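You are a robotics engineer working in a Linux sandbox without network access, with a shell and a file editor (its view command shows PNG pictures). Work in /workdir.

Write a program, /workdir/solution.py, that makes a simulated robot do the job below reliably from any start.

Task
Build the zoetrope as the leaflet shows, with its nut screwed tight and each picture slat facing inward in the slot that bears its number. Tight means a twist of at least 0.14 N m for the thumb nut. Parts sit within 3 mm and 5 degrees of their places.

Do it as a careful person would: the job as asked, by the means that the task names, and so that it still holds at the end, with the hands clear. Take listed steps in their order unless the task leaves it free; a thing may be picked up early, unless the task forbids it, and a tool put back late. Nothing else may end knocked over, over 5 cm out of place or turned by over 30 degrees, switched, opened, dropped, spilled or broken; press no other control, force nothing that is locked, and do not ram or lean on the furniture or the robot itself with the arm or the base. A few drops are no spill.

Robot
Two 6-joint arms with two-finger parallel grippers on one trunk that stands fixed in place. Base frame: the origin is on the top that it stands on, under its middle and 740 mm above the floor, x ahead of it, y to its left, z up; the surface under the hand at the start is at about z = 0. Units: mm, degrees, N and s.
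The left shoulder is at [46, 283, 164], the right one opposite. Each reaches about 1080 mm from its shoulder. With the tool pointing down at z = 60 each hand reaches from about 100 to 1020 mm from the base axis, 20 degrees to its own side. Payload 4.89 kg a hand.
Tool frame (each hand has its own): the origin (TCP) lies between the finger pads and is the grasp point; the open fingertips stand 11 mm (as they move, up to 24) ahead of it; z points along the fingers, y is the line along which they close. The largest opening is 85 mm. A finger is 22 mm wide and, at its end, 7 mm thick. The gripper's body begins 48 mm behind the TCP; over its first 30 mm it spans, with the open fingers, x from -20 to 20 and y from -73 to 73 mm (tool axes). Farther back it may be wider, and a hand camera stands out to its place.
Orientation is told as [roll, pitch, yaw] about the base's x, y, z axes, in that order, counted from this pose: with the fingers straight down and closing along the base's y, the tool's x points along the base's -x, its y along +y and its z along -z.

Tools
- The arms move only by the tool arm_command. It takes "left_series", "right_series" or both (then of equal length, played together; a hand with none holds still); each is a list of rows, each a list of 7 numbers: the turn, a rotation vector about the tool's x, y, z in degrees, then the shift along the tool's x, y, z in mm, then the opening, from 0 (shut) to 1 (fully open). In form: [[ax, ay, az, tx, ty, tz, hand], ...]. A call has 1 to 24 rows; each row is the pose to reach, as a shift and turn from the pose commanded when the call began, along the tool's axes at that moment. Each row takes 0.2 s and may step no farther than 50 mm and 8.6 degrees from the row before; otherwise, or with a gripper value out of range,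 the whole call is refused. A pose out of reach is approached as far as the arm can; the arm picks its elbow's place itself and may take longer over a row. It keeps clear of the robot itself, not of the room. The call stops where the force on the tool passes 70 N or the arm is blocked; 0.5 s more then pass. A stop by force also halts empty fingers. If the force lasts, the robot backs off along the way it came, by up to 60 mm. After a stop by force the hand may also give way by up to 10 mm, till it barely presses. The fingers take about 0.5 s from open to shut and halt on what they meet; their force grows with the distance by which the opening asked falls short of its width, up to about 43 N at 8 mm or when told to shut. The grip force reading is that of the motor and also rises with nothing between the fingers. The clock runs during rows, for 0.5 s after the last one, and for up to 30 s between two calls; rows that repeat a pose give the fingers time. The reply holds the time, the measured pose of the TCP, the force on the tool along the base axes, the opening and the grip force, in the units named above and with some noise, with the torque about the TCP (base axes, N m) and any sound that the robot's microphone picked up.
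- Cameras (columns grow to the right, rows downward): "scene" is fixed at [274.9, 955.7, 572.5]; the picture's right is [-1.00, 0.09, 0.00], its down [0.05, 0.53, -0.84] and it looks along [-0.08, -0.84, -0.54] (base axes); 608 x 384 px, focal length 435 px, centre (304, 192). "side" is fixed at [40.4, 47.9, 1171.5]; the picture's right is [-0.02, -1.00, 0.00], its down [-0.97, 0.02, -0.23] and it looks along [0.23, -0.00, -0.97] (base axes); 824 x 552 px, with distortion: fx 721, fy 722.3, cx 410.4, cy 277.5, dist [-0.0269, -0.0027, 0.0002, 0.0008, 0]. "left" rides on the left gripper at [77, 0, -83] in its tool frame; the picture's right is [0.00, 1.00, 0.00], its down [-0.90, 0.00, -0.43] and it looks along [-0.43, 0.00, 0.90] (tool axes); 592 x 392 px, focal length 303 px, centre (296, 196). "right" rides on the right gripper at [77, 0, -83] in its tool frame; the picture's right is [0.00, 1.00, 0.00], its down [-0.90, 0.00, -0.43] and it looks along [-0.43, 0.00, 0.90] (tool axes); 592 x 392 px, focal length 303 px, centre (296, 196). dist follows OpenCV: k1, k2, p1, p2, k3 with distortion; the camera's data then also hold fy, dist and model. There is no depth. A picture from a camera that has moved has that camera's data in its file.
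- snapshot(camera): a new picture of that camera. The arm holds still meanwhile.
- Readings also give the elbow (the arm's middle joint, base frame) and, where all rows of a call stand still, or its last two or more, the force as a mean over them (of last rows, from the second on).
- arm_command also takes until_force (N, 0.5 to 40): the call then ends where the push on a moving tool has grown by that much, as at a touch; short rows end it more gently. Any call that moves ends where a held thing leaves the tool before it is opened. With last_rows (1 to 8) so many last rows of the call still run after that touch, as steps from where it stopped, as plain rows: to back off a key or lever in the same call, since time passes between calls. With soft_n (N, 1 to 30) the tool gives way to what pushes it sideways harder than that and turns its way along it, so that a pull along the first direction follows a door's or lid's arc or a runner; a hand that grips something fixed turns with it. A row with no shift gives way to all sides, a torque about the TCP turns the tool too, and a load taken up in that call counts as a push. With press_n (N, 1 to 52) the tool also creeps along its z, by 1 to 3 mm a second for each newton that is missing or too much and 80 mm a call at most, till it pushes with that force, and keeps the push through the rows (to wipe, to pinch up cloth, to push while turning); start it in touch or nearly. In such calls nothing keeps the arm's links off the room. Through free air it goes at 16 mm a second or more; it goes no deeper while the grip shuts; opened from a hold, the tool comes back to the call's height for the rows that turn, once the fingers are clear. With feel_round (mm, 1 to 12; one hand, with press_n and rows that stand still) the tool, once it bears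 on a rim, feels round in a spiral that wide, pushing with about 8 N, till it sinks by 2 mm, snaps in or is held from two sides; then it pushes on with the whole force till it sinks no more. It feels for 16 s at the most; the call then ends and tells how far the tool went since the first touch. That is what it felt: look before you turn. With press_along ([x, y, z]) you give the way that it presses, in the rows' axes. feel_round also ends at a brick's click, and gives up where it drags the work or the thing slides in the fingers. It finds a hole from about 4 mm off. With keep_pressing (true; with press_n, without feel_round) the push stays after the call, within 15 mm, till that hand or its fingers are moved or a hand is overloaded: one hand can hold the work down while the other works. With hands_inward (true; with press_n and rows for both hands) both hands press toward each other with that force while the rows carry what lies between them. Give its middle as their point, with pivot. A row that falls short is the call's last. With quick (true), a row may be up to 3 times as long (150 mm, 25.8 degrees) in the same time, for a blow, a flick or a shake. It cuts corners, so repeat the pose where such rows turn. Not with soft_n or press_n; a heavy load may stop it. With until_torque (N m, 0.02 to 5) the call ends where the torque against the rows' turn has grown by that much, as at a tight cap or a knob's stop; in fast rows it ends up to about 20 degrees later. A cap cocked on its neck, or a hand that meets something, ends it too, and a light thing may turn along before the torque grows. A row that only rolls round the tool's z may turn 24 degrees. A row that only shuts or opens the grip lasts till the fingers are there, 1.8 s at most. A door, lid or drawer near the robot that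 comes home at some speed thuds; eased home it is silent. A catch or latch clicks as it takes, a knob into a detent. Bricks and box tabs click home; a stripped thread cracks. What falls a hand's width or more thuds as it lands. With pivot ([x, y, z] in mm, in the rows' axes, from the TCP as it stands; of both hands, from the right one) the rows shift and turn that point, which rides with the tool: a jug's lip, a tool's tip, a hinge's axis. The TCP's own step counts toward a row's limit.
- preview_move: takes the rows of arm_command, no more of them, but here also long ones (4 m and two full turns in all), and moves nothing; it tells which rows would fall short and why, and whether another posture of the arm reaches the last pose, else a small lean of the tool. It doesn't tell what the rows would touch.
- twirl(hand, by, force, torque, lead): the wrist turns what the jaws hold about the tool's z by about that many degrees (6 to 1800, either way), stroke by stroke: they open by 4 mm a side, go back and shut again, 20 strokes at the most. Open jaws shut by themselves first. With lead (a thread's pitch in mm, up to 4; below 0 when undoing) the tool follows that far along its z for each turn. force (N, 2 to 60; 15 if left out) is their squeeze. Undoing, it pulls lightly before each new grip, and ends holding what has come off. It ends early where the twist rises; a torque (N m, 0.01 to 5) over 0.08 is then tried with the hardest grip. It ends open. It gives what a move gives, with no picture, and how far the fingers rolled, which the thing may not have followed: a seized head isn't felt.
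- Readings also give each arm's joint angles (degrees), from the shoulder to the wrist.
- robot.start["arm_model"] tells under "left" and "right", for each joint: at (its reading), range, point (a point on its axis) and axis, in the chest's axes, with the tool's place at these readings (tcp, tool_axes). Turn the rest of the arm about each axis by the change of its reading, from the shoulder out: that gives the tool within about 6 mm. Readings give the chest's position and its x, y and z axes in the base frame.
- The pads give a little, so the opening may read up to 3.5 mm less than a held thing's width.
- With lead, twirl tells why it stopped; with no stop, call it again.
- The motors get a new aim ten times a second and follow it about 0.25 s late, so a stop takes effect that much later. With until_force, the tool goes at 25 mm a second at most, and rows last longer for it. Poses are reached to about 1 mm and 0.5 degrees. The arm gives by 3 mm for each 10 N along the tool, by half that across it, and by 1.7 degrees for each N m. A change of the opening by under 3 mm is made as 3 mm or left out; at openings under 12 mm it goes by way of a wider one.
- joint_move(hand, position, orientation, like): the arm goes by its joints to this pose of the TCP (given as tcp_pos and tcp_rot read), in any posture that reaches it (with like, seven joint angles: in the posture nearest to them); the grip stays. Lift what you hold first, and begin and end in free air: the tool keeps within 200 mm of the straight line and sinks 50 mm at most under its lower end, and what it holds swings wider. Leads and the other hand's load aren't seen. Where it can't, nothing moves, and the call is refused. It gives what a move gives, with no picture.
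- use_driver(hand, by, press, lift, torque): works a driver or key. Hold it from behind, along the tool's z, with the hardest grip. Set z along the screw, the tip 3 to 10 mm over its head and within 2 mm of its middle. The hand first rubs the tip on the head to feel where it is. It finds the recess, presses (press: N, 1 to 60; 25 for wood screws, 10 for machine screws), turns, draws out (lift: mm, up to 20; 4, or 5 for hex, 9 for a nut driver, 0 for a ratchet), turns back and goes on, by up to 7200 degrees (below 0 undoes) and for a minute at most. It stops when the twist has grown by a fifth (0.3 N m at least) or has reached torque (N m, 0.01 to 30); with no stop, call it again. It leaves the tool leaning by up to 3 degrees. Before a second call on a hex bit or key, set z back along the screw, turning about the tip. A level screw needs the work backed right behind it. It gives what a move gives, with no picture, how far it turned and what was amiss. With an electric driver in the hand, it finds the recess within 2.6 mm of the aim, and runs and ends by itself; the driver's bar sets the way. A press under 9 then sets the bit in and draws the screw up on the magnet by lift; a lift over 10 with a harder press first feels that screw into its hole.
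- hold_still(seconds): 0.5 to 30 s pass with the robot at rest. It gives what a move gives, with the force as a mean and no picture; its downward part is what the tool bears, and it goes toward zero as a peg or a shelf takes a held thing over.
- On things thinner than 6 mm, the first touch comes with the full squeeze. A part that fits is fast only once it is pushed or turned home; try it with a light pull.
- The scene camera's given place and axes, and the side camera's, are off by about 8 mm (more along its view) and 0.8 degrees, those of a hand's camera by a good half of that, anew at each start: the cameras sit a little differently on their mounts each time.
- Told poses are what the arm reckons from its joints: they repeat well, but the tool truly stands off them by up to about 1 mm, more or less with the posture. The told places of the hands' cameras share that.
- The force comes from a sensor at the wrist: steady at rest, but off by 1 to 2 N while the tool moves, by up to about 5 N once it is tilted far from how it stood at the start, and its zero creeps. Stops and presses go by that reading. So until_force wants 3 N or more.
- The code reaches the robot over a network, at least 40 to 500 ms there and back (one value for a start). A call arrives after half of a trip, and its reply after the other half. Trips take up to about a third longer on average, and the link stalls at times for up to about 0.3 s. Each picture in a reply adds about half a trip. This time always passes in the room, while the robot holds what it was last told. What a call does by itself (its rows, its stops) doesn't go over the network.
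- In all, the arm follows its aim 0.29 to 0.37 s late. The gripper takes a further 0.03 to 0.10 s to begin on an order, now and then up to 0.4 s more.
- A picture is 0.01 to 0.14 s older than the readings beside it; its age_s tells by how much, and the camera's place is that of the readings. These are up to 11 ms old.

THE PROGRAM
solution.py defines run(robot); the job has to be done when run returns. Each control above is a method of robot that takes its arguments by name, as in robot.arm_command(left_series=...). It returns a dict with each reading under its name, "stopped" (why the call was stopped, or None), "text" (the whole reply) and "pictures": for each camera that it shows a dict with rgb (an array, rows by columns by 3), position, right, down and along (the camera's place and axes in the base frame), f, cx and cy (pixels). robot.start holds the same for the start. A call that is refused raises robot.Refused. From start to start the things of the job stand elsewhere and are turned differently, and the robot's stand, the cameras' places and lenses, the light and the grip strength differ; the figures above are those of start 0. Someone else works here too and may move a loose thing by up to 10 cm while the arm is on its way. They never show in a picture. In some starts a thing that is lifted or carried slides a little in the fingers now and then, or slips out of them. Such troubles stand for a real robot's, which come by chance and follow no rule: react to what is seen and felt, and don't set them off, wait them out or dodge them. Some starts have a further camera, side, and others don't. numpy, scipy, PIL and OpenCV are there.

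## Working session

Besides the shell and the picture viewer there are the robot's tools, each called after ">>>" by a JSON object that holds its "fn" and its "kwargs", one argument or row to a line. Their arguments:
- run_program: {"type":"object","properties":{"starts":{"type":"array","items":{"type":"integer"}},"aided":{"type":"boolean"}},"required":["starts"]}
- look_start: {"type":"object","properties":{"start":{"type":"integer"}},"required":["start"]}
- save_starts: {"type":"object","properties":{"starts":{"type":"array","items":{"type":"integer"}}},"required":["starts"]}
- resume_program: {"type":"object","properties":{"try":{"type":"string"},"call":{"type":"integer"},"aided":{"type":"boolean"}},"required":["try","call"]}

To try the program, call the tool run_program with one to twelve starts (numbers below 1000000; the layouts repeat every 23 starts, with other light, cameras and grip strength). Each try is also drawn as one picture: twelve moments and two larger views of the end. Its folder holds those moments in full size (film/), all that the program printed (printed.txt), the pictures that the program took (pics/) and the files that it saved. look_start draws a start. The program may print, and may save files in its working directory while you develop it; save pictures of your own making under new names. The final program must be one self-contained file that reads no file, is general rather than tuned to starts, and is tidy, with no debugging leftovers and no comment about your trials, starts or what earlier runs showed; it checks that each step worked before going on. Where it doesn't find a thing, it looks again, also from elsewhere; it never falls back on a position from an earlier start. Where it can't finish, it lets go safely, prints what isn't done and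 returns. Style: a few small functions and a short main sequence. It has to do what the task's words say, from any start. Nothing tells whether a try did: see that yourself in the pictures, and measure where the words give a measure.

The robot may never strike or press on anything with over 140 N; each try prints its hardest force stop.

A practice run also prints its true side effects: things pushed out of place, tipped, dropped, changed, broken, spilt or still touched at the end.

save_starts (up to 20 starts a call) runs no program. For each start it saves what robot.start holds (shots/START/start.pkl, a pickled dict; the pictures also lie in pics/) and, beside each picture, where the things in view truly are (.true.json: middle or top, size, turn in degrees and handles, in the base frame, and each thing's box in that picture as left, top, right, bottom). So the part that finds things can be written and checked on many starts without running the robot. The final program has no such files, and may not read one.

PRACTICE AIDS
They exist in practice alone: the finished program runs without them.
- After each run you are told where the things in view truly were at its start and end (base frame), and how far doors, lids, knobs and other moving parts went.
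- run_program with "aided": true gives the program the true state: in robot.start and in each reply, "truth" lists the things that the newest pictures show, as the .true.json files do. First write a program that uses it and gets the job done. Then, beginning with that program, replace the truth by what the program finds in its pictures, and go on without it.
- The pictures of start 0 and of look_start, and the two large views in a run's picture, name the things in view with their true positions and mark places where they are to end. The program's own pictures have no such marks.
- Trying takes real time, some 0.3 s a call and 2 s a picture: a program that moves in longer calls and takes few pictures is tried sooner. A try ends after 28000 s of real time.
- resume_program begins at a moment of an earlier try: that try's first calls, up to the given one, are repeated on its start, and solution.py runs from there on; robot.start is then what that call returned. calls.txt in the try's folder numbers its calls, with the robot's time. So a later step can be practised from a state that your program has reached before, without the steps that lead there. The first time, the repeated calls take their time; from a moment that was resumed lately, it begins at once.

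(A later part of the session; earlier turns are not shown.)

```bash
cd /workdir; cat src/p3* src/p4*
```

```text
# ---------------------------------------------------------------- seeing

CAMERA = frame(76.84, 0, -83.14, 90, 0, -25.55)  # in the tool's frame
MOUNT_PLAY = np.array([5, 5, 7, .5, .5, .5])  # how far a camera may sit off, in its own axes
ON_TABLE = np.array([20, 20, 0, 10, 0, 0])  # how far a fit may move a thing: x, y, z, yaw, pitch, roll


class View:
    """A hand camera's picture in log colour, with a mask of what is hidden."""

    def __init__(self, hand, picture, screens):
        self.hand, self.focal = hand, picture["f"]
        self.centre = np.array([picture["cx"], picture["cy"]]) - .5
        axes = Rotation.from_matrix(np.transpose([picture[k] for k in ("right", "down", "along")])).as_matrix()
        self.tool = hand.tool()
        self.tool[:3, :3] = axes @ CAMERA[:3, :3].T
        self.image = np.log(cv2.GaussianBlur(picture["rgb"].astype(np.float32), (0, 0), .7) + 6)
        self.fingers = self.mask(placed(self.tool, fingers(hand.read("finger_gap"))))
        self.hidden = self.fingers | self.mask(screens)

    def unscreened(self):
        """The same picture, for what isn't behind the slats."""
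        view = copy(self)
        view.hidden = self.fingers
        return view

    def eye(self):
        return (self.tool @ CAMERA @ self.hand.mount)[:3, 3]

    def project(self, points, mount=None):
        local = carry(inv(self.tool @ CAMERA @ (self.hand.mount if mount is None else mount)), points)
        return self.focal * local[..., :2] / np.maximum(local[..., 2:], 5) + self.centre

    def mask(self, solids):
        mask = np.zeros(self.image.shape[:2], np.uint8)
        for solid in solids:
            cv2.fillConvexPoly(mask, cv2.convexHull(self.project(corners(solid)).round().astype(np.int32)), 1)
        mask[[0, -1]] = mask[:, [0, -1]] = 1
        return cv2.dilate(mask, np.ones((7, 7), np.uint8)) > 0

    def lookup(self, table, pixels):
        column, row = np.moveaxis(pixels.round().astype(int), -1, 0)
        return table[np.clip(row, 0, table.shape[0] - 1), np.clip(column, 0, table.shape[1] - 1)]

    def sample(self, pixels):
        return cv2.remap(self.image, pixels.astype(np.float32), None, cv2.INTER_LINEAR, borderMode=cv2.BORDER_REPLICATE)

    def colour(self, points):
        """The median log colour at those of the points that show, or None."""
        pixels = self.project(points)
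        shown = ~self.lookup(self.hidden, pixels)
        return np.median(self.lookup(self.image, pixels[shown]), 0) if shown.mean() > .5 else None


def outline(edges, eye):
    """The edges' points as seen from the eye: where a wall faces it, the foot of that wall."""
    facing = ((eye[..., None, :] - edges[:, :3]) * edges[:, 6:9]).sum(-1) > 0
    return edges[:, :3] - (facing * edges[:, 12])[..., None] * [0, 0, 1]


def scan(view, edges, base, shifts, width):
    """For each shift of the base frame, the share of the edges that the picture bears out."""
    edges = turned(edges, base)
    points = outline(edges, view.eye() - shifts) + shifts[:, None]
    inner, outer = (view.project(points + side * width * edges[:, 6:9]) for side in (-1, 1))
    shown = ~view.lookup(view.hidden, inner) & ~view.lookup(view.hidden, outer)
    step = ((view.lookup(view.image, outer) - view.lookup(view.image, inner)) * edges[:, 9:12]).sum(-1)
    return (np.clip(step, -.5, 1) * shown).sum(1) / np.maximum(shown.sum(1), .5 * len(edges))


def search(view, edges, base, span, step, yaws=(0,), allowed=None):
    """The best matching frame within a span (x, y) of the base frame, and its score."""
    axes = [np.arange(-reach, reach + .1, step) for reach in span]
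    shifts = np.array(np.meshgrid(*axes, [0])).reshape(3, -1).T
    if allowed:
        shifts = shifts[allowed(shifts + base[:3, 3])]
    best = -1, base
    for yaw in yaws:
        for part in np.array_split(shifts, len(shifts) // 2000 + 1) if len(shifts) else ():
            scores = scan(view, edges, base @ frame(yaw=yaw), part, max(1.5, .9 * step))
            if scores.max() > best[0]:
                best = scores.max(), frame(*part[scores.argmax()]) @ base @ frame(yaw=yaw)
    return best


def match(view, edges, matrix, reach):
    """Pairs each visible model point with the clearest fitting edge within reach (pixels) along its normal."""
    points = outline(edges, carry(inv(matrix), view.eye()))
    pixels, ahead, beyond = (view.project(carry(matrix, points + shift)) for shift in (0, edges[:, 3:6], edges[:, 6:9]))
    along = (ahead - pixels) / norm(ahead - pixels, axis=1, keepdims=True)
    normal = along[:, ::-1] * [-1, 1]
    normal *= np.sign(((beyond - pixels) * normal).sum(1, keepdims=True))
    offsets = np.arange(-reach - 1, reach + 1.1, .25)
    across = pixels[:, None] + offsets[:, None] * normal[:, None]
    profile = sum(view.sample(across + side * along[:, None]) for side in (-1, 0, 1)) / 3
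    slope = ((profile[:, 8:] - profile[:, :-8]) * edges[:, None, 9:12]).sum(-1)
    peak = np.clip(slope.argmax(1), 1, slope.shape[1] - 2)
    before, top, after = (slope[np.arange(len(peak)), peak + k] for k in (-1, 0, 1))
    offset = offsets[4:][peak] + .125 * (before - after) / np.minimum(before - 2 * top + after, -1e-6)
    shown = ~view.lookup(view.hidden, pixels)
    good = shown & (top > .25) & (top >= before) & (top >= after)
    return points[good], (pixels + offset[:, None] * normal)[good], normal[good], shown.sum()


def fit(views, edges, start, freedom, reach=6, tune=False):
    """Moves a model from its start until it lies on edges within reach (pixels); with tune, the camera's mount too.

    Returns the frame and the share of the visible model points that lie on an edge.
    """
    hand = views[0].hand
    scale = np.r_[freedom, MOUNT_PLAY * tune]
    free = np.flatnonzero(scale)
    state = np.zeros(12)

    def misses(state, pairs):
        matrix, mount = start @ frame(*state[:6]), frame(*state[6:]) if tune else hand.mount
        return np.concatenate([((view.project(carry(matrix, points), mount) - pixels) * normals).sum(1)
                               for view, (points, pixels, normals, _) in zip(views, pairs)])

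    for reach in [r for r in (20, 14, 10, 6, 4, 2.5, 2) if r <= reach]:
        if tune:
            hand.mount = frame(*state[6:])
        pairs = [match(view, edges, start @ frame(*state[:6]), reach) for view in views]
        for _ in range(4):
            miss = misses(state, pairs)
            slopes = np.transpose([(misses(state + .01 * np.eye(12)[k], pairs) - miss) / .01 for k in free])
            weighted = slopes.T / (1 + (miss / (reach / 4)) ** 2)
            prior = scale[free] ** -2.0
            state[free] -= np.linalg.solve(weighted @ slopes + np.diag(prior), weighted @ miss + prior * state[free])
    if tune:
        hand.mount = frame(*state[6:])
    shown = max(sum(pair[3] for pair in pairs), .3 * len(edges) * len(views))
    return start @ frame(*state[:6]), (np.abs(misses(state, pairs)) < 1).sum() / shown


def unlikeness(colour):
    """How far a log colour, taken against cream, is from each number's colour."""
    difference = colour - COLOURS
    return norm(difference - .7 * difference.mean(1, keepdims=True), axis=1)


def number_drum(view, drum):
    """Turns the drum's frame by whole slots until each disc has its number's colour."""
    cream = view.colour(carry(drum, ring(36, 6, DARK)[:, :3]))
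    discs = [view.colour(carry(drum @ slot(n, 57.25), ring(10, 0, DARK, 16)[:, :3])) for n in range(1, 13)]
    costs = np.r_[0, np.full(11, .6)]  # on scant evidence the numbering stays
    for k, colour in enumerate(discs):
        if colour is not None and cream is not None:
            costs += np.roll(np.minimum(unlikeness(colour - cream), .6), -k)
    return drum @ frame(yaw=30 * costs.argmin())


def band_colour(view, slat):
    def patch(ys, zs):
        return view.colour(carry(slat, np.array([(-2, y, z) for y in ys for z in zs])))
    band, cream = (patch((-14, -12, 12, 14), zs) for zs in (range(70, 91, 4), range(48, 63, 3)))
    return None if band is None or cream is None else band - cream


def shows_band(views, slat, number):
    colours = [colour for view in views for colour in [band_colour(view, slat)] if colour is not None]
    return bool(colours) and np.mean(colours, 0) @ hue(number) > .45


def fit_stray(views, number, start):
    """From a rough frame: how sure it is that the slat lies there, its frame, and whether it lies face up."""
    found, support = fit(views, STRAY_OUTLINE, fit(views, STRAY_OUTLINE, start, np.full(6, 20))[0], np.full(6, 20))
    for end in (found, found @ frame(yaw=180)):
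        if shows_band(views, end @ LYING, number):
            found, support = fit(views, stray_picture(number), end, np.full(6, 20))
            return support + .15, found, True
    return support, found, False


def see_stray(views, number, place):
    """The best such fit round a place: flat ones are tried first, then ever steeper ones."""
    fits = []
    for slope, height in ((0, 12), (25, 35), (-25, 35), (50, 50), (-50, 50)):
        for view, edges in product(views, (STRAY_OUTLINE, stray_picture(number))):
            start = search(view, turned(edges[::2], frame(pitch=slope)), frame(*place[:2, 3], height), (140, 140), 4,
                           range(0, 360, 8), lambda points: ~view.lookup(view.hidden, view.project(points)))[1]
            fits.append(fit_stray(views, number, start @ frame(pitch=slope)))
            note("stray", slope, fits[-1][2], fits[-1][1], fits[-1][0])
        best = max(fits, key=lambda found: found[0])
        if best[0] > .75:
            break
    return best


def fingers(gap):
    half = gap / 2
    tip = finger_tip(gap)
    return [box((-x, x), (side * inner, side * outer), z) for side in (-1, 1) for x, inner, outer, z in (
        (11, half, half + 8, (tip - 38, tip)), (11, half, half + 15, (tip - 45, tip - 18)),
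        (18, half, half + 24, (-48, tip - 38)), (18, half, half / 2 + 48, (-48, tip / 2 - 44)))]


def finger_tip(gap):
    """How far ahead of the TCP the fingertips stand at that opening."""
    return np.sqrt(57 ** 2 - (gap / 2 - 7) ** 2) - 33.2


# ---------------------------------------------------------------- moving

def waypoints(start, poses, step, turn):
    """Poses along straight lines, no more than step (mm) and turn (degrees) apart."""
    path = []
    for pose in poses:
        change = pose - start
        count = int(max(1, np.ceil(norm(change[:3]) / step), np.ceil(np.abs(change[3:]).sum() / turn)))
        path += [start + change * (k + 1) / count for k in range(count)]
        start = pose
    return path


class Hand:
    """One arm with its gripper and camera. Both hands share the newest readings, and a list of where loads slipped."""

    def __init__(self, robot, side, readings, slips):
        self.robot, self.side, self.readings, self.slips = robot, side, readings, slips
        self.sign = 1 if side == "left" else -1
        self.base = np.array([60, 420 * self.sign, 164])
        self.rest = np.array([520, 350, 380, 0, 0, 0] if side == "left" else [450, -300, 380, 0, 0, 0], float)
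        self.mount, self.calibrated = np.eye(4), False  # how the camera sits off its usual place
        self.gap = 85  # the opening asked for
        self.load = self.grip = None  # what it holds, and that thing's frame in the tool's

    def read(self, name):
        return self.readings[f"{self.side}_{name}"]

    def pose(self):
        """The measured pose; its yaw counts whole turns as the last joint does."""
        roll, pitch, yaw = self.read("tcp_rot")
        joints = self.read("joint angles")
        turned_to = self.sign * (joints[6] - joints[0])
        return np.array([*self.read("tcp_pos"), turned_to + wrap(yaw - turned_to), pitch, roll])

    def tool(self):
        return tool_frame(self.pose())

    def heading(self, tool):
        """Where the arm points, seen from above, with the tool in that frame."""
        x, y, _ = carry(tool, np.array([0, 0, -242])) - self.base
        return np.degrees(np.arctan2(y, x) + self.sign * np.arcsin(127 / max(np.hypot(x, y), 127)))

    def pose_for(self, tool):
        """The pose of a tool frame, with the yaw that the last joint can take."""
        yaw, pitch, roll = Rotation.from_matrix((tool @ DOWN)[:3, :3]).as_euler("ZYX", degrees=True)
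        heading = self.heading(tool)
        return np.array([*tool[:3, 3], heading + wrap(yaw - heading), pitch, roll])

    def twist(self, pose):
        return abs(pose[3] - self.heading(tool_frame(pose)))

    def width(self):
        """The widest that the fingers will stand on the next move."""
        return max(self.gap, self.read("finger_gap"))

    def solids(self, pose, gap):
        tool = tool_frame(pose)
        shoulder = frame(*self.base, self.heading(tool) - 90 * self.sign, 90)
        return placed(tool, fingers(gap) + HAND_BODY), placed(shoulder, [SHOULDER])

    def rows(self, origin, path):
        rows = [np.zeros(7)]
        for pose in path:
            step = inv(tool_frame(origin)) @ tool_frame(pose)
            turn = Rotation.from_matrix(step[:3, :3]).as_rotvec(degrees=True)
            if norm(turn - rows[-1][:3]) > 180:  # the same turn, counted on past half a turn
                turn -= 360 * turn / norm(turn)
            rows.append(np.r_[turn, step[:3, 3], self.gap / 85])
        return {f"{self.side}_series": [row.tolist() for row in rows[1:]]}

    def call(self, control, **arguments):
        reply = getattr(self.robot, control)(**arguments)
        self.readings.update(reply)
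        return reply["stopped"]

    def reaches(self, poses):
        rows = self.rows(self.pose(), waypoints(self.pose(), poses, 400, 80))
        return "every row is in reach" in self.robot.preview_move(**rows)["text"]

    def move(self, *poses, step=45):
        """Through free air, a step (mm) to a row; anything else is trouble."""
        origin = self.pose()
        path = waypoints(origin, poses, step, 8.4)
        for part in (path[first:first + 20] for first in range(0, len(path), 20)):
            stopped = self.call("arm_command", **self.rows(origin, part))
            origin = part[-1]
            self.check_load()
            if stopped:
                raise Trouble(f"the {self.side} arm stopped: {stopped}")
        if np.abs(self.pose() - poses[-1]).max() > 5:
            raise Trouble(f"the {self.side} arm fell short of its aim")

    def feel(self, pose, force, step=10):
        """Slowly toward a pose; True if it touched something on the way."""
        stopped = self.call("arm_command", **self.rows(self.pose(), waypoints(self.pose(), [pose], step, 4)), until_force=force)
        note("feel", self.side, self.pose() - pose, self.read("ft_force"), stopped)
        self.check_load()
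        return bool(stopped)

    def stay(self, **manner):
        return self.call("arm_command", **self.rows(self.pose(), [self.pose()] * 3), **manner)

    def set_gap(self, gap):
        self.gap = gap
        self.stay()

    def release(self, gap):
        self.load = self.grip = None
        self.set_gap(gap)

    def holds(self, name):
        return abs(self.read("finger_gap") - GRIPS[kind_of(name)].width) < 2.5

    def check_load(self):
        if self.load and not self.holds(self.load):
            name, self.load = self.load, None
            self.slips.append(self.tool())
            raise Trouble(f"the {kind_of(name)} slipped out of the fingers")
```

```bash
cd /workdir; cat src/p5* src/p7* src/debug.py drops.py
```

```text
# ---------------------------------------------------------------- the bench: where things are, and how to get there

Grip = namedtuple("Grip", "width opening")  # the fingers' gap when they hold it, and when they pass it
GRIPS = {"collar": Grip(35, 52), "nut": Grip(29.5, 44), "drum": Grip(27.5, 48), "hoop": Grip(16.5, 40),
         "slat": Grip(4, 20), "stray": Grip(35.5, 47)}
ROUGH = dict(EDGES, foot=EDGES["foot"][::3], drum=DRUM_OUTLINE, hoop=EDGES["hoop"][::2])
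LOOKOUTS = {"left": [(420, 300, 380, 0, 25), (330, 90, 330, 0, 25), (360, 330, 350, -70, 20), (300, 60, 300, -150, 10)],
            "right": [(420, -170, 380, 0, 25), (330, 50, 330, 0, 25), (360, -280, 350, 70, 20), (300, 0, 300, 150, 10)]}


class Bench:
    def __init__(self, robot):
        self.robot = robot
        readings, self.slips = dict(robot.start), []
        self.hands = self.left, self.right = [Hand(robot, side, readings, self.slips) for side in ("left", "right")]
        self.things = {}  # name: frame; of a thing in a hand, where it was taken from
        self.built = []  # the parts that are put together
        self.missing = None  # the slat that is not in its rack

    def put(self, name, matrix):
        """Notes where a thing is; what is built moves as one."""
        if name in self.built:
            shift = matrix @ inv(self.things[name])
            self.things.update({part: shift @ self.things[part] for part in self.built})
        self.things[name] = matrix

    def holder(self, name):
        return next((hand for hand in self.hands if hand.load == name), None)

    def standing(self, ignore=()):
        return [(kind_of(name), matrix) for name, matrix in self.things.items()
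                if name not in (*ignore, self.missing) and not self.holder(name)]

    def other(self, hand):
        return self.right if hand is self.left else self.left

    def surfaces(self, ignore=()):
        return np.vstack([[9999, 0, 0]] + [carry(matrix, SURFACE[kind]) for kind, matrix in self.standing(ignore)])

    def clearance(self, hand, poses, gap, ignore=()):
        """The least room that the hand, its load and the arm's shoulder have at these poses."""
        things = self.surfaces(ignore)
        everything = np.vstack([things, FIXTURES])
        least = np.inf
        for pose in poses:
            body, shoulder = hand.solids(pose, gap)
            body += placed(tool_frame(pose) @ hand.grip, SOLID[kind_of(hand.load)]) if hand.load else []
            near = np.vstack([[9999, 0, 0], everything[norm(everything - pose[:3], axis=1) < 260]])
            least = min(least, distance(shoulder[0], things), *(distance(solid, near) for solid in body))
        return least

    def route(self, hand, target):
        """Up, across and down: the lowest way with room to spare, or None."""
        start, best = hand.pose(), None
        for lift in range(0, 300, 25):
            height = max(start[2], target[2]) + lift
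            ends = [raised(pose, height - pose[2]) for pose in (start, target)]
            room = self.clearance(hand, [ends[0]] + waypoints(ends[0], ends[1:], 20, 15), hand.width())
            if best is None or room > best[0] + 3:
                best = room, ends
            if room > 22 or height > 330:
                break
        if best[0] > 3:
            return [end for end, pose in zip(best[1], (start, target)) if end[2] > pose[2] + 1] + [target]

    def go(self, hand, target):
        way = self.route(hand, target)
        if way is None:
            raise Trouble(f"there is no clear way for the {hand.side} hand")
        hand.move(*way)

    def park(self, hand):
        if norm(hand.pose()[:3] - hand.rest[:3]) > 10:
            self.go(hand, np.r_[hand.rest[:4], hand.pose()[4:] if hand.load else (0, 0)])

    def make_way(self, hand):
        if self.other(hand).load != "stray":
            self.park(self.other(hand))

    def travel(self, hand, target):
        self.make_way(hand)
        self.go(hand, target)

    def choose(self, options, room, what):
        """The cheapest of (cost, hand, poses, ...) that has room and is in reach; tight ones count as dearer."""
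        queue = [(option[0], k, None, option) for k, option in enumerate(options)
                 if all(option[1].twist(pose) < 166 for pose in option[2])]
        heapq.heapify(queue)
        while queue:
            cost, k, space, option = heapq.heappop(queue)
            hand, poses = option[1:3]
            if space is None:
                space = room(*option[1:])
                if space > 2:
                    heapq.heappush(queue, (cost + 3 * max(0, 12 - space), k, space, option))
                continue
            self.make_way(hand)
            if self.route(hand, raised(poses[0], 100)) and hand.reaches([raised(poses[0], 100), *poses]):
                note("chose", what, hand.side, poses[0], "cost", cost, "room", space)
                return option[1:]
            note("unreachable", hand.side, poses)
        raise Trouble(f"there is no way to {what}")

    def look(self, hand):
        picture = self.robot.snapshot(camera=hand.side)["pictures"][hand.side]
        return View(hand, picture, [placed(matrix, SOLID[kind])[0] for kind, matrix in self.standing() if kind == "slat"])

    def look_from(self, hand, poses):
        """A picture from the first of these poses that will do."""
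        options = [(5 * k, hand, [hand.pose_for(tool_frame(pose))]) for k, pose in enumerate(poses)]
        _, (pose,) = self.choose(options, lambda hand, poses: self.clearance(hand, poses, hand.width()), "get a view")
        self.travel(hand, pose)
        return self.look(hand)

    def measure(self, view, name, span=40):
        """Updates a thing's frame from a picture, if it shows near where it was; tells whether it did."""
        kind, found = kind_of(name), self.things[name]
        if kind == "slat":
            found, support = fit([view.unscreened()], slat_edges(name), found, [5, 5, 0, 0, 0, 0])
        else:
            found = search(view, ROUGH[kind], found, (span, span), 3)[1]
            found = search(view, ROUGH[kind], found, (3, 3), 1)[1]
            if kind == "drum":
                found = number_drum(view, search(view, EDGES[kind], found, (2, 2), 2, range(-14, 16, 2))[1])
            freedom = [20, 20, 0 if view.hand.calibrated else 10, 10 * (kind == "drum"), 0, 0]
            found, support = fit([view], EDGES[kind], found, freedom, 6 if view.hand.calibrated else 20)
            found[2, 3] = self.things[name][2, 3]
        note("measure", name, view.hand.side, found, "support", support, "moved", apart(found, self.things[name]))
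        if support > .4:
            self.put(name, found)
        return support > .4

    def spot(self, view, name):
        """Looks for a thing all over the table in one picture; tells whether it is there."""
        kind, built = kind_of(name), name in self.built
        taken = [(matrix, SOLID[other][0]) for other, matrix in self.standing(self.built if built else [name])
                 if other in ("drum", "rack", "foot")]

        def allowed(points):
            free = (points[:, 0] < 520) & (np.abs(points[:, 1]) < 680)
            for matrix, (_, half, radius) in taken:
                local = np.abs(carry(inv(matrix), points)[:, :2])
                free &= norm(local, axis=1) > radius if radius else (local > half[:2]).any(1)
            return free & (np.sign(points[:, 1] - 85) == view.hand.sign if kind == "rack" else True)

        step = {"collar": 3, "nut": 4, "rack": 6}.get(kind, 5)
        middle = frame(290, view.eye()[1], self.things[name][2, 3] if built else 0)
        score, found = search(view, ROUGH[kind], middle, (250, 420), step, range(-20, 21, 5) if kind == "rack" else (0,), allowed)
        note("spot", name, view.hand.side, found, score)
        if score > {"collar": .72, "nut": .8}.get(kind, .6):
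            self.put(name, found)
            return True
        return False

    def find(self, name, hands):
        """Looks for a thing from one lookout after another."""
        if kind_of(name) == "slat":
            self.missing = name
            raise Trouble(f"slat {name} is not in its rack")
        for poses in zip(*(LOOKOUTS[hand.side] for hand in hands)):
            for hand, pose in zip(hands, poses):
                if self.spot(self.look_from(hand, [np.r_[pose, 0]]), name):
                    return
        raise Trouble(f"the {name} is nowhere to be seen")

    def nearest_hands(self, name, loads=()):
        """The hands that are free or hold one of these loads, the one on the thing's side first."""
        side = self.things[name][1, 3] - 40
        return sorted((hand for hand in self.hands if hand.load in (None, *loads)), key=lambda hand: -hand.sign * side)

    def inspect(self, hand, name, viewpoints):
        """Measures a thing from close by, searching for it if it is no longer there; returns the picture."""
        for _ in range(3):
            before = self.things[name]
            view = self.look_from(hand, viewpoints(before))
            if not self.measure(view, name):
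                self.find(name, sorted(self.nearest_hands(name, ["nut"]), key=lambda other: other is not hand))
            elif apart(before, self.things[name]) < 25:
                return view
        raise Trouble(f"the {name} can't be made out")


# ---------------------------------------------------------------- the job

STEPS = [("finding the parts", survey), ("the collar", mount_collar),
         ("taking the nut before the drum overhangs it", hold_nut), ("the drum", mount_drum),
         ("starting the nut", start_nut), ("tightening the nut", tighten_nut), ("tuning the cameras", tune_cameras),
         *((f"slat {number}", partial(set_slat, number=number)) for number in (10, 11, 12, 1, 2, 3, 4, 5, 6, 7, 8, 9)),
         ("the hoop", mount_hoop), ("standing the slats upright", true_up)]


def back_off(bench):
    for hand in bench.hands:
        if hand.pose()[2] < 220:
            hand.feel(raised(hand.pose(), 40), 20)


def attempt(bench, step, tries=10):
    """Runs a step, anew after each trouble; returns the last trouble if it never works."""
    reason = None
    for _ in range(tries):
        try:
            if reason:
                back_off(bench)
            step(bench)
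            return None
        except (Trouble, bench.robot.Refused) as trouble:
            note("TROUBLE", trouble, [bench.look(hand) and 0 for hand in bench.hands])
            reason = trouble
    return reason


def clear_hands(bench):
    for hand in bench.hands:
        if hand.load:
            set_down(bench, hand)
    for hand in bench.hands:
        bench.park(hand)


def run(robot):
    bench = Bench(robot)
    for done, (what, step) in enumerate(STEPS):
        note("STEP", what)
        reason = attempt(bench, step)
        if reason:
            print(f"Stopped because {reason}. Not done:", ", ".join(what for what, _ in STEPS[done:]))
            break
    if attempt(bench, clear_hands):
        print("The hands could not be cleared.")


# ---- development only
import pickle, traceback, time
LOGF = None; PICS = []; CLOCK = [0]; TRUTH = {}; STATES = {}
def _fmt(a):
    if isinstance(a, np.ndarray) and a.shape == (4, 4):
        return "<" + _fmt(np.r_[a[:3, 3], Rotation.from_matrix(a[:3, :3]).as_euler("ZYX", degrees=True)]) + ">"
    if isinstance(a, (np.ndarray, list, tuple)): return "[" + " ".join(_fmt(x) for x in a) + "]"
    if isinstance(a, (float, np.floating)): return f"{a:.2f}" if abs(a) < 10 else f"{a:.1f}"
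    return str(a)
def note(*a):
    if a[0] == "found stray":
        a += ("TRUE", [(t["centre"], t["yaw"], t["tilt"]) for t in PICS[-1]["truth"] or [] if "slat" in t["name"] and t["centre"][2] < 110 and (abs(t["centre"][2] - 53) > 1.5 or t["tilt"] > 5)])
    LOGF.write(f"{CLOCK[0]:.0f} #{CLOCK[1]} " + " ".join(_fmt(x) for x in a) + "\n"); LOGF.flush()
def _inhand(o, always):
    for h in BENCH[0].hands:
        if h.load and o.get("truth") and h.grip is not None:
            est = h.tool() @ h.grip; k = kind_of(h.load); mid = carry(est, np.array([0, 0, {"slat": 47.5, "drum": 13, "collar": 7, "hoop": 10, "nut": 8, "foot": 50, "stray": 2}[k]]))
            ts = [t for t in o["truth"] if k.replace("stray", "slat") in t["name"].split()]
            if ts:
                t = min(ts, key=lambda t: norm(t["centre"] - mid)); d = h.tool()[:3, :3].T @ (t["centre"] - mid)
                bad = norm(d) > 2 or (k != "stray" and abs(t["tilt"] - tilt_of(est)) > 1.6)
                if bad or always: note("truth-in-hand" + ("!!" if bad else ""), h.load, d, "tilt", t["tilt"], tilt_of(est), "at", h.pose()[:3], "gap", h.read("finger_gap"))
class Spy:
    def __init__(s, robot):
        s.robot = robot; s.start = robot.start; s.Refused = robot.Refused; s.state = dict(robot.start)
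    def __getattr__(s, name):
        def call(**kw):
            o = getattr(s.robot, name)(**kw)
            CLOCK[1] += 1
            if "t" in o: CLOCK[0] = o["t"]
            if name == "snapshot":
                PICS.append(dict(call=CLOCK[1], side=kw["camera"], pic=o["pictures"][kw["camera"]], truth=o.get("truth"), tag="",
                                 state={k: v for k, v in s.state.items() if k not in ("pictures", "truth", "arm_model")},
                                 things=dict(BENCH[0].things), built=list(BENCH[0].built), hands={h.side: (h.mount.copy(), h.load, None if h.grip is None else h.grip.copy(), np.zeros(3)) for h in BENCH[0].hands}))
                _inhand(o, True)
            elif name != "preview_move":
                s.state.update(o)
                if BENCH: BENCH[0].left.readings.update(o); _inhand(o, False)
                extra = [l for l in o["text"].split("\n") if l and not l.startswith(("left", "right", "chest", "t:")) and not (l.startswith("stopped") and "touch" in l)]
                if extra and not ("until_force" in kw and len(extra) == 1 and o["stopped"]): note("reply", name, extra)
            elif "every row" not in o["text"]: note("preview", o["text"][:200].replace("\n", " "))
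            return o
        return call
BENCH = []
_init = Bench.__init__
def _spy_init(self, robot):
    _init(self, robot); BENCH[:] = [self]
Bench.__init__ = _spy_init
_run = run
def run(robot):
    global LOGF
    LOGF = open("log.txt", "w"); CLOCK[:] = [0, 0]; t = time.process_time()
    try: _run(Spy(robot))
    except Exception: print(traceback.format_exc()[-900:])
    finally:
        note("END cpu", time.process_time() - t)
        for p in PICS: p["pic"] = dict(p["pic"], rgb=cv2.imencode(".png", p["pic"]["rgb"])[1])
        pickle.dump(PICS, open("pics.pkl", "wb"))

# development only: lets some slats go just above the rack, to practise the recovery
RNG = []; DROPPED = set()
_pick_up = pick_up
def pick_up(bench, hand, name, grasp):
    if not RNG: RNG.append(np.random.default_rng(int(abs(bench.things["foot"][:2, 3]).sum() * 1000)))
    rng = RNG[0]
    if kind_of(name) != "slat" or name in DROPPED or rng.random() > .45:
        DROPPED.add(name)
        return _pick_up(bench, hand, name, grasp)
    DROPPED.add(name)
    reach_for(bench, hand, name, hand.pose_for(bench.things[name] @ grasp))
    close_on(hand, name, bench.things[name], grasp)
    hand.move(raised(hand.pose(), 18))
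    off = frame(rng.uniform(-4, 4), rng.uniform(-6, 6), rng.uniform(0, 12), rng.uniform(-4, 4), rng.uniform(-5, 5), rng.uniform(-6, 6))
    hand.move(hand.pose_for(bench.things[name] @ frame(z=18) @ off @ grasp))
    hand.load = None; hand.gap = 30
    hand.move(raised(hand.pose(), 5), raised(hand.pose(), 45), step=12)
    bench.slips.append(hand.tool()); hand.set_gap(30)
    o = hand.readings
    note("DROPPED", name, off, bench.things[name][:2, 3], [(t["centre"], t["yaw"], t["tilt"]) for t in o.get("truth", []) if "slat" in t["name"] and norm(t["centre"][:2] - bench.things[name][:2, 3]) < 150 and t["centre"][2] < 110 and (abs(t["centre"][2] - 53) > 1.5 or t["tilt"] > 5)])
    raise Trouble("let go")
STEPS[:] = STEPS[:-2]
```

```bash
cd /workdir; sed -n 1,330p src/p6*
```

```text
# ---------------------------------------------------------------- getting to know the cameras and the parts

def above(height, yaw, aside=0):
    """Viewpoints over a thing: about that yaw first, then others."""
    return lambda thing: [np.r_[carry(frame(*thing[:2, 3], height, yaw + turn), np.array([0, aside, 0])), yaw + turn, 0, 0]
                          for turn in (0, 25, -25, 60, -60, 120, -120)]


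def calibrate(bench, hand, name, height):
    """Finds how the hand's camera sits, by seeing one thing from all round and from two heights."""
    for _ in range(3):
        middle = hand.heading(bench.things[name] @ frame(z=height) @ DOWN)
        views, places = [], []
        for turn, lift, aside in ((-110, 0, 0), (0, 0, 0), (110, 0, 0), (55, 130, -110), (-55, 130, 110)):
            views.append(bench.inspect(hand, name, above(height + lift, middle + turn, aside)))
            places.append(bench.things[name])
        start = places[1].copy()
        start[:3, 3] = np.mean([place[:3, 3] for place in places[:3]], 0)
        found, support = fit(views, EDGES[name], start, ON_TABLE * [1, 1, 1, name == "drum", 1, 1], 20, tune=True)
        each = [fit([view], EDGES[name], found, [5, 5, 0, 0, 0, 0])[0] for view in views]
        note("calibrate", hand.side, name, found, hand.mount, support, [apart(place, found) for place in each])
        if support > .6 and max(apart(place, found) for place in each) < 1.5:
            hand.calibrated = True
            return bench.put(name, found)
    raise Trouble(f"the {hand.side} camera's views of the {name} don't agree")


def read_rack(bench, hand):
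    """The frame and band colour of each slat in the hand's rack."""
    name = f"{hand.side} rack"
    rack, yaw = bench.things[name], yaw_of(bench.things[name])
    views = [bench.look_from(hand, [np.r_[carry(rack, np.array([x, -hand.sign * y, 165])), yaw, 0, 0] for y in ys]).unscreened()
             for x, ys in ((-95, (25, 50, 0)), (5, (0, 10)))]
    rack = search(views[0], RACK_FRONT, rack, (30, 10), 2, (-3, -1.5, 0, 1.5, 3))[1]
    rack, support = fit(views, RACK_FRONT, rack, ON_TABLE)
    slats = [rack @ place for place in RACK_SLOTS]
    colours = [band_colour(views[k > 1], slat) for k, slat in enumerate(slats)]
    note("rack", rack, support)
    if support < .3 or any(colour is None for colour in colours):
        raise Trouble(f"the slats in the {name} can't be read")
    bench.put(name, rack)
    return list(zip(slats, colours))


def survey(bench):
    bench.things.clear()
    for hand in bench.hands:
        hand.move(np.r_[hand.pose()[:2], 380, hand.pose()[3:]])
    for hand, names in ((bench.right, ("right rack", "hoop")), (bench.left, ("left rack", "drum", "foot", "collar", "nut"))):
        view = bench.look_from(hand, [np.r_[LOOKOUTS[hand.side][0], 0]])
        for name in names:
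            if not bench.spot(view, name):
                bench.find(name, [hand] if "rack" in name else bench.hands)
        bench.things.update({n: bench.things[names[0]] @ place for n, place in enumerate(RACK_SLOTS, 4 - 3 * hand.sign)})
    slats = []
    for hand in bench.hands:
        calibrate(bench, hand, "foot", 150)
        slats += read_rack(bench, hand)
    costs = np.array([unlikeness(colour) for _, colour in slats])
    for k, index in zip(*linear_sum_assignment(costs)):
        if costs[k, index] > .6:
            raise Trouble("a slat's colour fits no number")
        bench.put(int(index) + 1, slats[k][0])
    bench.built.append("foot")


# ---------------------------------------------------------------- picking up

def grasps(name):
    """(cost, the tool's frame in the thing's) for the ways to take hold of it."""
    def tool(z, pitch=0, back=0):
        return frame(z=z, pitch=pitch) @ frame(z=back) @ DOWN

    kind, turns = kind_of(name), range(0, 360, 15)
    if kind == "slat":
        return [(abs(pitch), frame(yaw=yaw) @ frame(z=72) @ tool(0, pitch, 15)) for yaw in (90, -90) for pitch in (0, 10, 20, -10, 30)]
    if kind == "stray":
        return [(pitch + abs(x), frame(x, yaw=yaw) @ tool(11 * np.sin(np.radians(pitch)) - 2.5, pitch, finger_tip(47)))
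                for x in (0, 12, -12) for yaw in (0, 180) for pitch in (0, 15, 30)]
    if kind == "drum":
        return [(abs(pitch - 30) / 2, frame(yaw=yaw) @ frame(pitch / 6) @ tool(z, pitch))
                for yaw in turns for pitch, z in ((15, 33), (25, 33), (35, 33), (45, 32))]
    if kind == "hoop":
        return [(0, frame(yaw=yaw) @ frame(88.5, yaw=side) @ tool(25.5)) for yaw in turns for side in (90, -90)]
    return [(3 * abs(pitch), frame(yaw=yaw) @ frame(pitch / 3.5) @ tool(27 if pitch else 24.5, pitch))
            for yaw in turns for pitch in (0, 15, -15, 30, -30)]


def room_to_grasp(bench, name, hand, poses):
    lifts = (9 if name == "stray" else 0, 15, 35, 60, 100)  # the fingertips touch what a stray lies on
    return bench.clearance(hand, [raised(pose, lift) for pose in poses for lift in lifts], GRIPS[kind_of(name)].opening, [name])


def plan_grasp(bench, name, hands, *places):
    """The hand and the grasp that serve for a thing at each of these places."""
    options = []
    for rank, hand in enumerate(hands):
        for cost, grasp in grasps(name):
            poses = [hand.pose_for(place @ grasp) for place in places]
            options.append((cost + 40 * rank + hand.twist(poses[0]) / 15, hand, poses, grasp))
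    hand, _, grasp = bench.choose(options, lambda hand, poses, _: room_to_grasp(bench, name, hand, poses), f"take the {kind_of(name)}")
    hand.gap = GRIPS[kind_of(name)].opening
    return hand, grasp


def viewpoints(hand, name, grasp):
    """From where to measure a thing that is about to be taken."""
    if kind_of(name) == "slat":
        return lambda slat: [hand.pose_for(slat @ frame(x, y, z) @ DOWN)
                             for x, z in ((-10, 145), (5, 160), (20, 190)) for y in (0, -35, 35, -70, 70)]
    return lambda thing: [raised(hand.pose_for(thing @ grasp), lift) for lift in (90, 120, 160, 200)]


def reach_for(bench, hand, name, pose):
    """Brings the open fingers down on both sides of a thing."""
    bench.travel(hand, raised(pose, 50))
    hand.move(raised(pose, 38 if kind_of(name) == "slat" else 26))
    if hand.feel(pose, 8) and hand.pose()[2] > pose[2] + (5.5 if name == "stray" else 3):
        raise Trouble(f"the fingers met something on their way to the {kind_of(name)}")


def close_on(hand, name, thing, grasp):
    hand.set_gap(27 if name == "stray" else 0)
    note("closed", name, hand.read("finger_gap"), hand.read("grasp_force"), hand.read("ft_force"))
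    if not hand.holds(name):
        hand.release(GRIPS[kind_of(name)].opening)
        raise Trouble(f"the fingers missed the {kind_of(name)}")
    # The fingers centre the thing along their line; across it, it lies as it was found.
    hand.load, hand.grip = name, inv(grasp)
    hand.grip[[0, 2], 3] = (inv(hand.tool()) @ thing)[[0, 2], 3]


def pick_up(bench, hand, name, grasp):
    reach_for(bench, hand, name, hand.pose_for(bench.things[name] @ grasp))
    if name == "stray":
        hand.move(raised(hand.pose(), 2.2))  # the fingertips reach further as they shut
    note("before closing", hand.pose(), hand.read("ft_force"))
    close_on(hand, name, bench.things[name], grasp)
    note("pic", bench.look(hand) and "closed")
    hand.move(raised(hand.pose(), 55))
    note("pic", bench.look(hand) and "lifted")
    return hand


def take(bench, name, hands=None, targets=()):
    """Picks a thing up, unless it is held already, and returns the hand that holds it."""
    if bench.holder(name):
        return bench.holder(name)
    for _ in range(3):
        planned = bench.things[name]
        hand, grasp = plan_grasp(bench, name, hands or bench.nearest_hands(name), planned, *targets)
        bench.inspect(hand, name, viewpoints(hand, name, grasp))
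        if apart(planned, bench.things[name]) < 8 and abs(wrap(yaw_of(planned) - yaw_of(bench.things[name]))) < 5:
            return pick_up(bench, hand, name, grasp)
    raise Trouble(f"the {kind_of(name)} doesn't stay in its place")


def check_grip(hand, view):
    """Measures anew how the drum or the hoop lies in the fingers."""
    view = view.unscreened()
    freedom = [5, 5, 5, 5 * (hand.load == "drum"), 5, 5]
    found, support = fit([view], EDGES[hand.load], view.tool @ hand.grip, freedom, 14)
    note("grip", hand.load, hand.grip, "seen", inv(view.tool) @ found, support)
    if support > .35:
        hand.grip = inv(view.tool) @ found


# ---------------------------------------------------------------- putting in place

SPINDLE_TIP, COLLAR_SEAT, DRUM_SEAT, NUT_START, HOOP_SEAT, SLOT_DEPTH = 100, 50, 64, 98, 149, 14
ROUND_PROBES = [(0, 0)] + [(r * np.cos(a), r * np.sin(a)) for r, n in ((1.6, 6), (3.2, 10)) for a in np.arange(n) * 2 * np.pi / n]
SLOT_PROBES = [(0, 0), (1.5, 0), (-1.5, 0), (0, 0), (0, 2), (0, -2), (1.5, 2), (-1.5, 2), (1.5, -2), (-1.5, -2)]


def on_spindle(bench, height):
    return frame(*bench.things["foot"][:2, 3], height)


def bring(bench, hand, target, lift, shun=()):
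    """Carries a round part to a height over its place, turned as suits the arm and with the fingers away from some slats.

    Returns that turn.
    """
    turns = [frame(yaw=yaw) for yaw in range(0, 360, 15)]
    options = [(abs(pose[3] - hand.pose()[3]) / 10 + hand.twist(pose) / 20, hand, [pose], turn)
               for turn in turns for pose in [hand.pose_for(target @ turn @ inv(hand.grip))]
               if all(norm(pose[:2] - bench.things[number][:2, 3]) > 36 for number in shun)]
    _, (pose,), turn = bench.choose(
        options, lambda hand, poses, _: bench.clearance(hand, [poses[0], raised(poses[0], lift)], GRIPS[hand.load].opening, bench.built),
        f"put the {hand.load} on")
    bench.travel(hand, raised(pose, lift))
    return turn


def confirm(bench, hand, name):
    """Measures the foot or the drum from where the hand is, and has it searched for if it is gone; returns the picture."""
    view = bench.look(hand)
    if not bench.measure(view, name, 9):
        looker = bench.nearest_hands(name, ["nut"])[0]
        bench.inspect(looker, name, above(280, 0))
        raise Trouble(f"the {name} was not where it had been")
    return view


def lower(hand, target, rim, probes, force):
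    """Lowers the load into its place; where it stands on the rim, that far up, tries beside it."""
    sunk = max(rim - 12, 7)  # a load that has slid in the fingers meets both rim and seat early
    for x, y in probes:
        pose = hand.pose_for(target @ frame(x, y) @ inv(hand.grip))
        hand.move(raised(pose, max(rim + 3, hand.pose()[2] - pose[2] - 5)))
        hand.feel(pose, force)
        short = hand.pose()[2] - pose[2]
        if 5 < rim - short < sunk:
            hand.feel(raised(hand.pose(), -short), 3 * force)
            short = hand.pose()[2] - pose[2]
        note("lower", hand.load, (x, y), "short", short)
        if rim - short > sunk:
            return
        rim = max(rim, short)
        hand.move(raised(hand.pose(), rim - short + 4))
    raise Trouble(f"the {kind_of(hand.load)} won't go into its place")


def let_go(bench, hand, place, lift=45):
    name = hand.load
    hand.release(GRIPS[kind_of(name)].opening)
    bench.put(name, place)
    hand.move(raised(hand.pose(), lift))


def build_in(bench, hand, place, lift=45):
    name = hand.load
    try:
        let_go(bench, hand, place, lift)
    finally:
        bench.built.append(name)


def set_down(bench, hand):
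    """Puts a slat back where it stood, and a round part on the table where there is room."""
    name = hand.load
    if kind_of(name) == "slat":
        place = bench.things[name]
        bench.travel(hand, raised(hand.pose_for(place @ inv(hand.grip)), 40))
        lower(hand, place, SLOT_DEPTH, SLOT_PROBES, 3)
    else:
        options = [(np.hypot(x - 300, y + 150 * (name == "nut")) / 10, hand, [hand.pose_for(place @ inv(hand.grip))], place)
                   for x in range(160, 430, 20) for y in range(-460, 620, 20)
                   for place in [frame(x, y, 0, yaw_of(hand.tool() @ hand.grip) - hand.pose()[3])]]
        _, (pose,), place = bench.choose(
            options, lambda hand, poses, _: bench.clearance(hand, [poses[0], raised(poses[0], 50)], GRIPS[name].opening) - 10,
            f"put the {name} down")
        bench.travel(hand, raised(pose, 25))
        hand.feel(pose, 5)
    let_go(bench, hand, place)


# ---------------------------------------------------------------- a slat that has fallen over

def find_stray(bench, number):
    """Looks where the slat slipped, where it was last seen and round its rack; tells whether it lies face up."""
    rack = bench.things["left rack" if bench.things[number][1, 3] > 85 else "right rack"]
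    places = [*bench.slips[-1:], bench.things.pop("stray", bench.things[number]), rack, frame(0, 170 * np.sign(rack[1, 3])) @ rack]
    for _ in range(6):
        place = places.pop(0)
        hand = bench.left if place[1, 3] > bench.things["drum"][1, 3] else bench.right
        heading = hand.heading(place @ DOWN)
        views = [bench.look_from(hand, above(230, heading + turn)(place)) for turn in (-110, 0, 110)]
        for view in views:
            view.hidden |= view.mask(placed(bench.things["drum"], SOLID["drum"]))
        support, stray, face_up = see_stray(views, number, place)
        note("found stray", stray, face_up, support)
        if support > .6 and norm((stray - place)[:2, 3]) < 80:
            roll = np.degrees(stray[2, 1])  # a slat is too narrow to show a small one
            bench.things["stray"] = stray @ frame(roll=-roll if abs(roll) < 7 else 0)
            bench.slips.clear()
            return face_up
        if support > .6:
            places.insert(0, stray)
        if not places:
            break
    bench.missing = None
    raise Trouble(f"slat {number} is nowhere to be seen")


def room_to_pinch(bench, hand, stray):
    poses = [hand.pose_for(stray @ grasp) for _, grasp in grasps("stray")]
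    return max(room_to_grasp(bench, "stray", hand, [pose]) for pose in poses if hand.twist(pose) < 166)


def ways_out(bench, hand):
    """The shifts by which the stray can slide to where there is room to pinch it."""
    stray, things = bench.things["stray"], np.vstack([bench.surfaces(["stray"]), FIXTURES])
    for reach, turn in product((30, 60, 90), range(0, 360, 30)):
        shift = reach * frame(yaw=turn)[:3, 0]
        rooms = [distance(placed(frame(*shift * k / 6) @ stray, [STRAY_SWEEP])[0], things) for k in range(7)]
        if min(rooms) > min(rooms[0], 2) - 1 and room_to_pinch(bench, hand, frame(*shift) @ stray) > 7:
            yield shift


def drag_out(bench, hand):
    """Slides the stray out of a tight spot, under the tips of the shut fingers."""
    top = carry(bench.things["stray"], np.array([0, 0, 3]))
    starts = [hand.pose_for(frame(*top, yaw, pitch) @ frame(-11 * (pitch > 0), 0, finger_tip(0)) @ DOWN)
              for yaw in range(0, 360, 15) for pitch in (0, 20, 40)]
    options = [(norm(shift) / 3 + start[4] / 2 + hand.twist(start) / 15, hand, [start, start + [*shift, 0, 0, 0]])
               for shift in ways_out(bench, hand) for start in starts]
    _, (start, end) = bench.choose(options, lambda hand, poses: bench.clearance(
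        hand, [raised(pose, lift) for pose in (*poses, np.mean(poses, 0)) for lift in (6, 40, 80)], 0, ["stray"]), "free the slat")
    hand.gap = 0
    reach_for(bench, hand, "stray", start)
    path = waypoints(hand.pose(), [hand.pose() + end - start], 6, 8)
    hand.call("arm_command", **hand.rows(hand.pose(), path), press_n=5, press_along=(-hand.tool()[2, :3]).tolist())
    note("dragged", end - start, hand.pose() - end, hand.read("ft_force"))
    bench.things["stray"] = frame(*(end - start)[:3]) @ bench.things["stray"]
    hand.move(raised(hand.pose(), 55))


def offer(bench, giver, number, face_up):
    """Holds one end of the stray out to the other hand, well beside the drum.

    Returns the slat's frame and that hand's grasp, if it sees this end to be the top.
    """
    taker = bench.other(giver)
    bench.park(taker)
    lean = np.degrees(np.arccos(-giver.grip[2, 0])) / 2  # of both hands, away from each other
    stray = frame(340, bench.things["drum"][1, 3] + 260 * giver.sign, 85 + 2 * lean, -90 * giver.sign, lean - 90)
    bench.go(giver, giver.pose_for(stray @ inv(giver.grip)))
    slat = giver.tool() @ giver.grip @ LYING @ frame(yaw=0 if face_up else 180)
    _, grasp = plan_grasp(bench, number, [taker], slat, bench.things["drum"] @ slot(number))
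```

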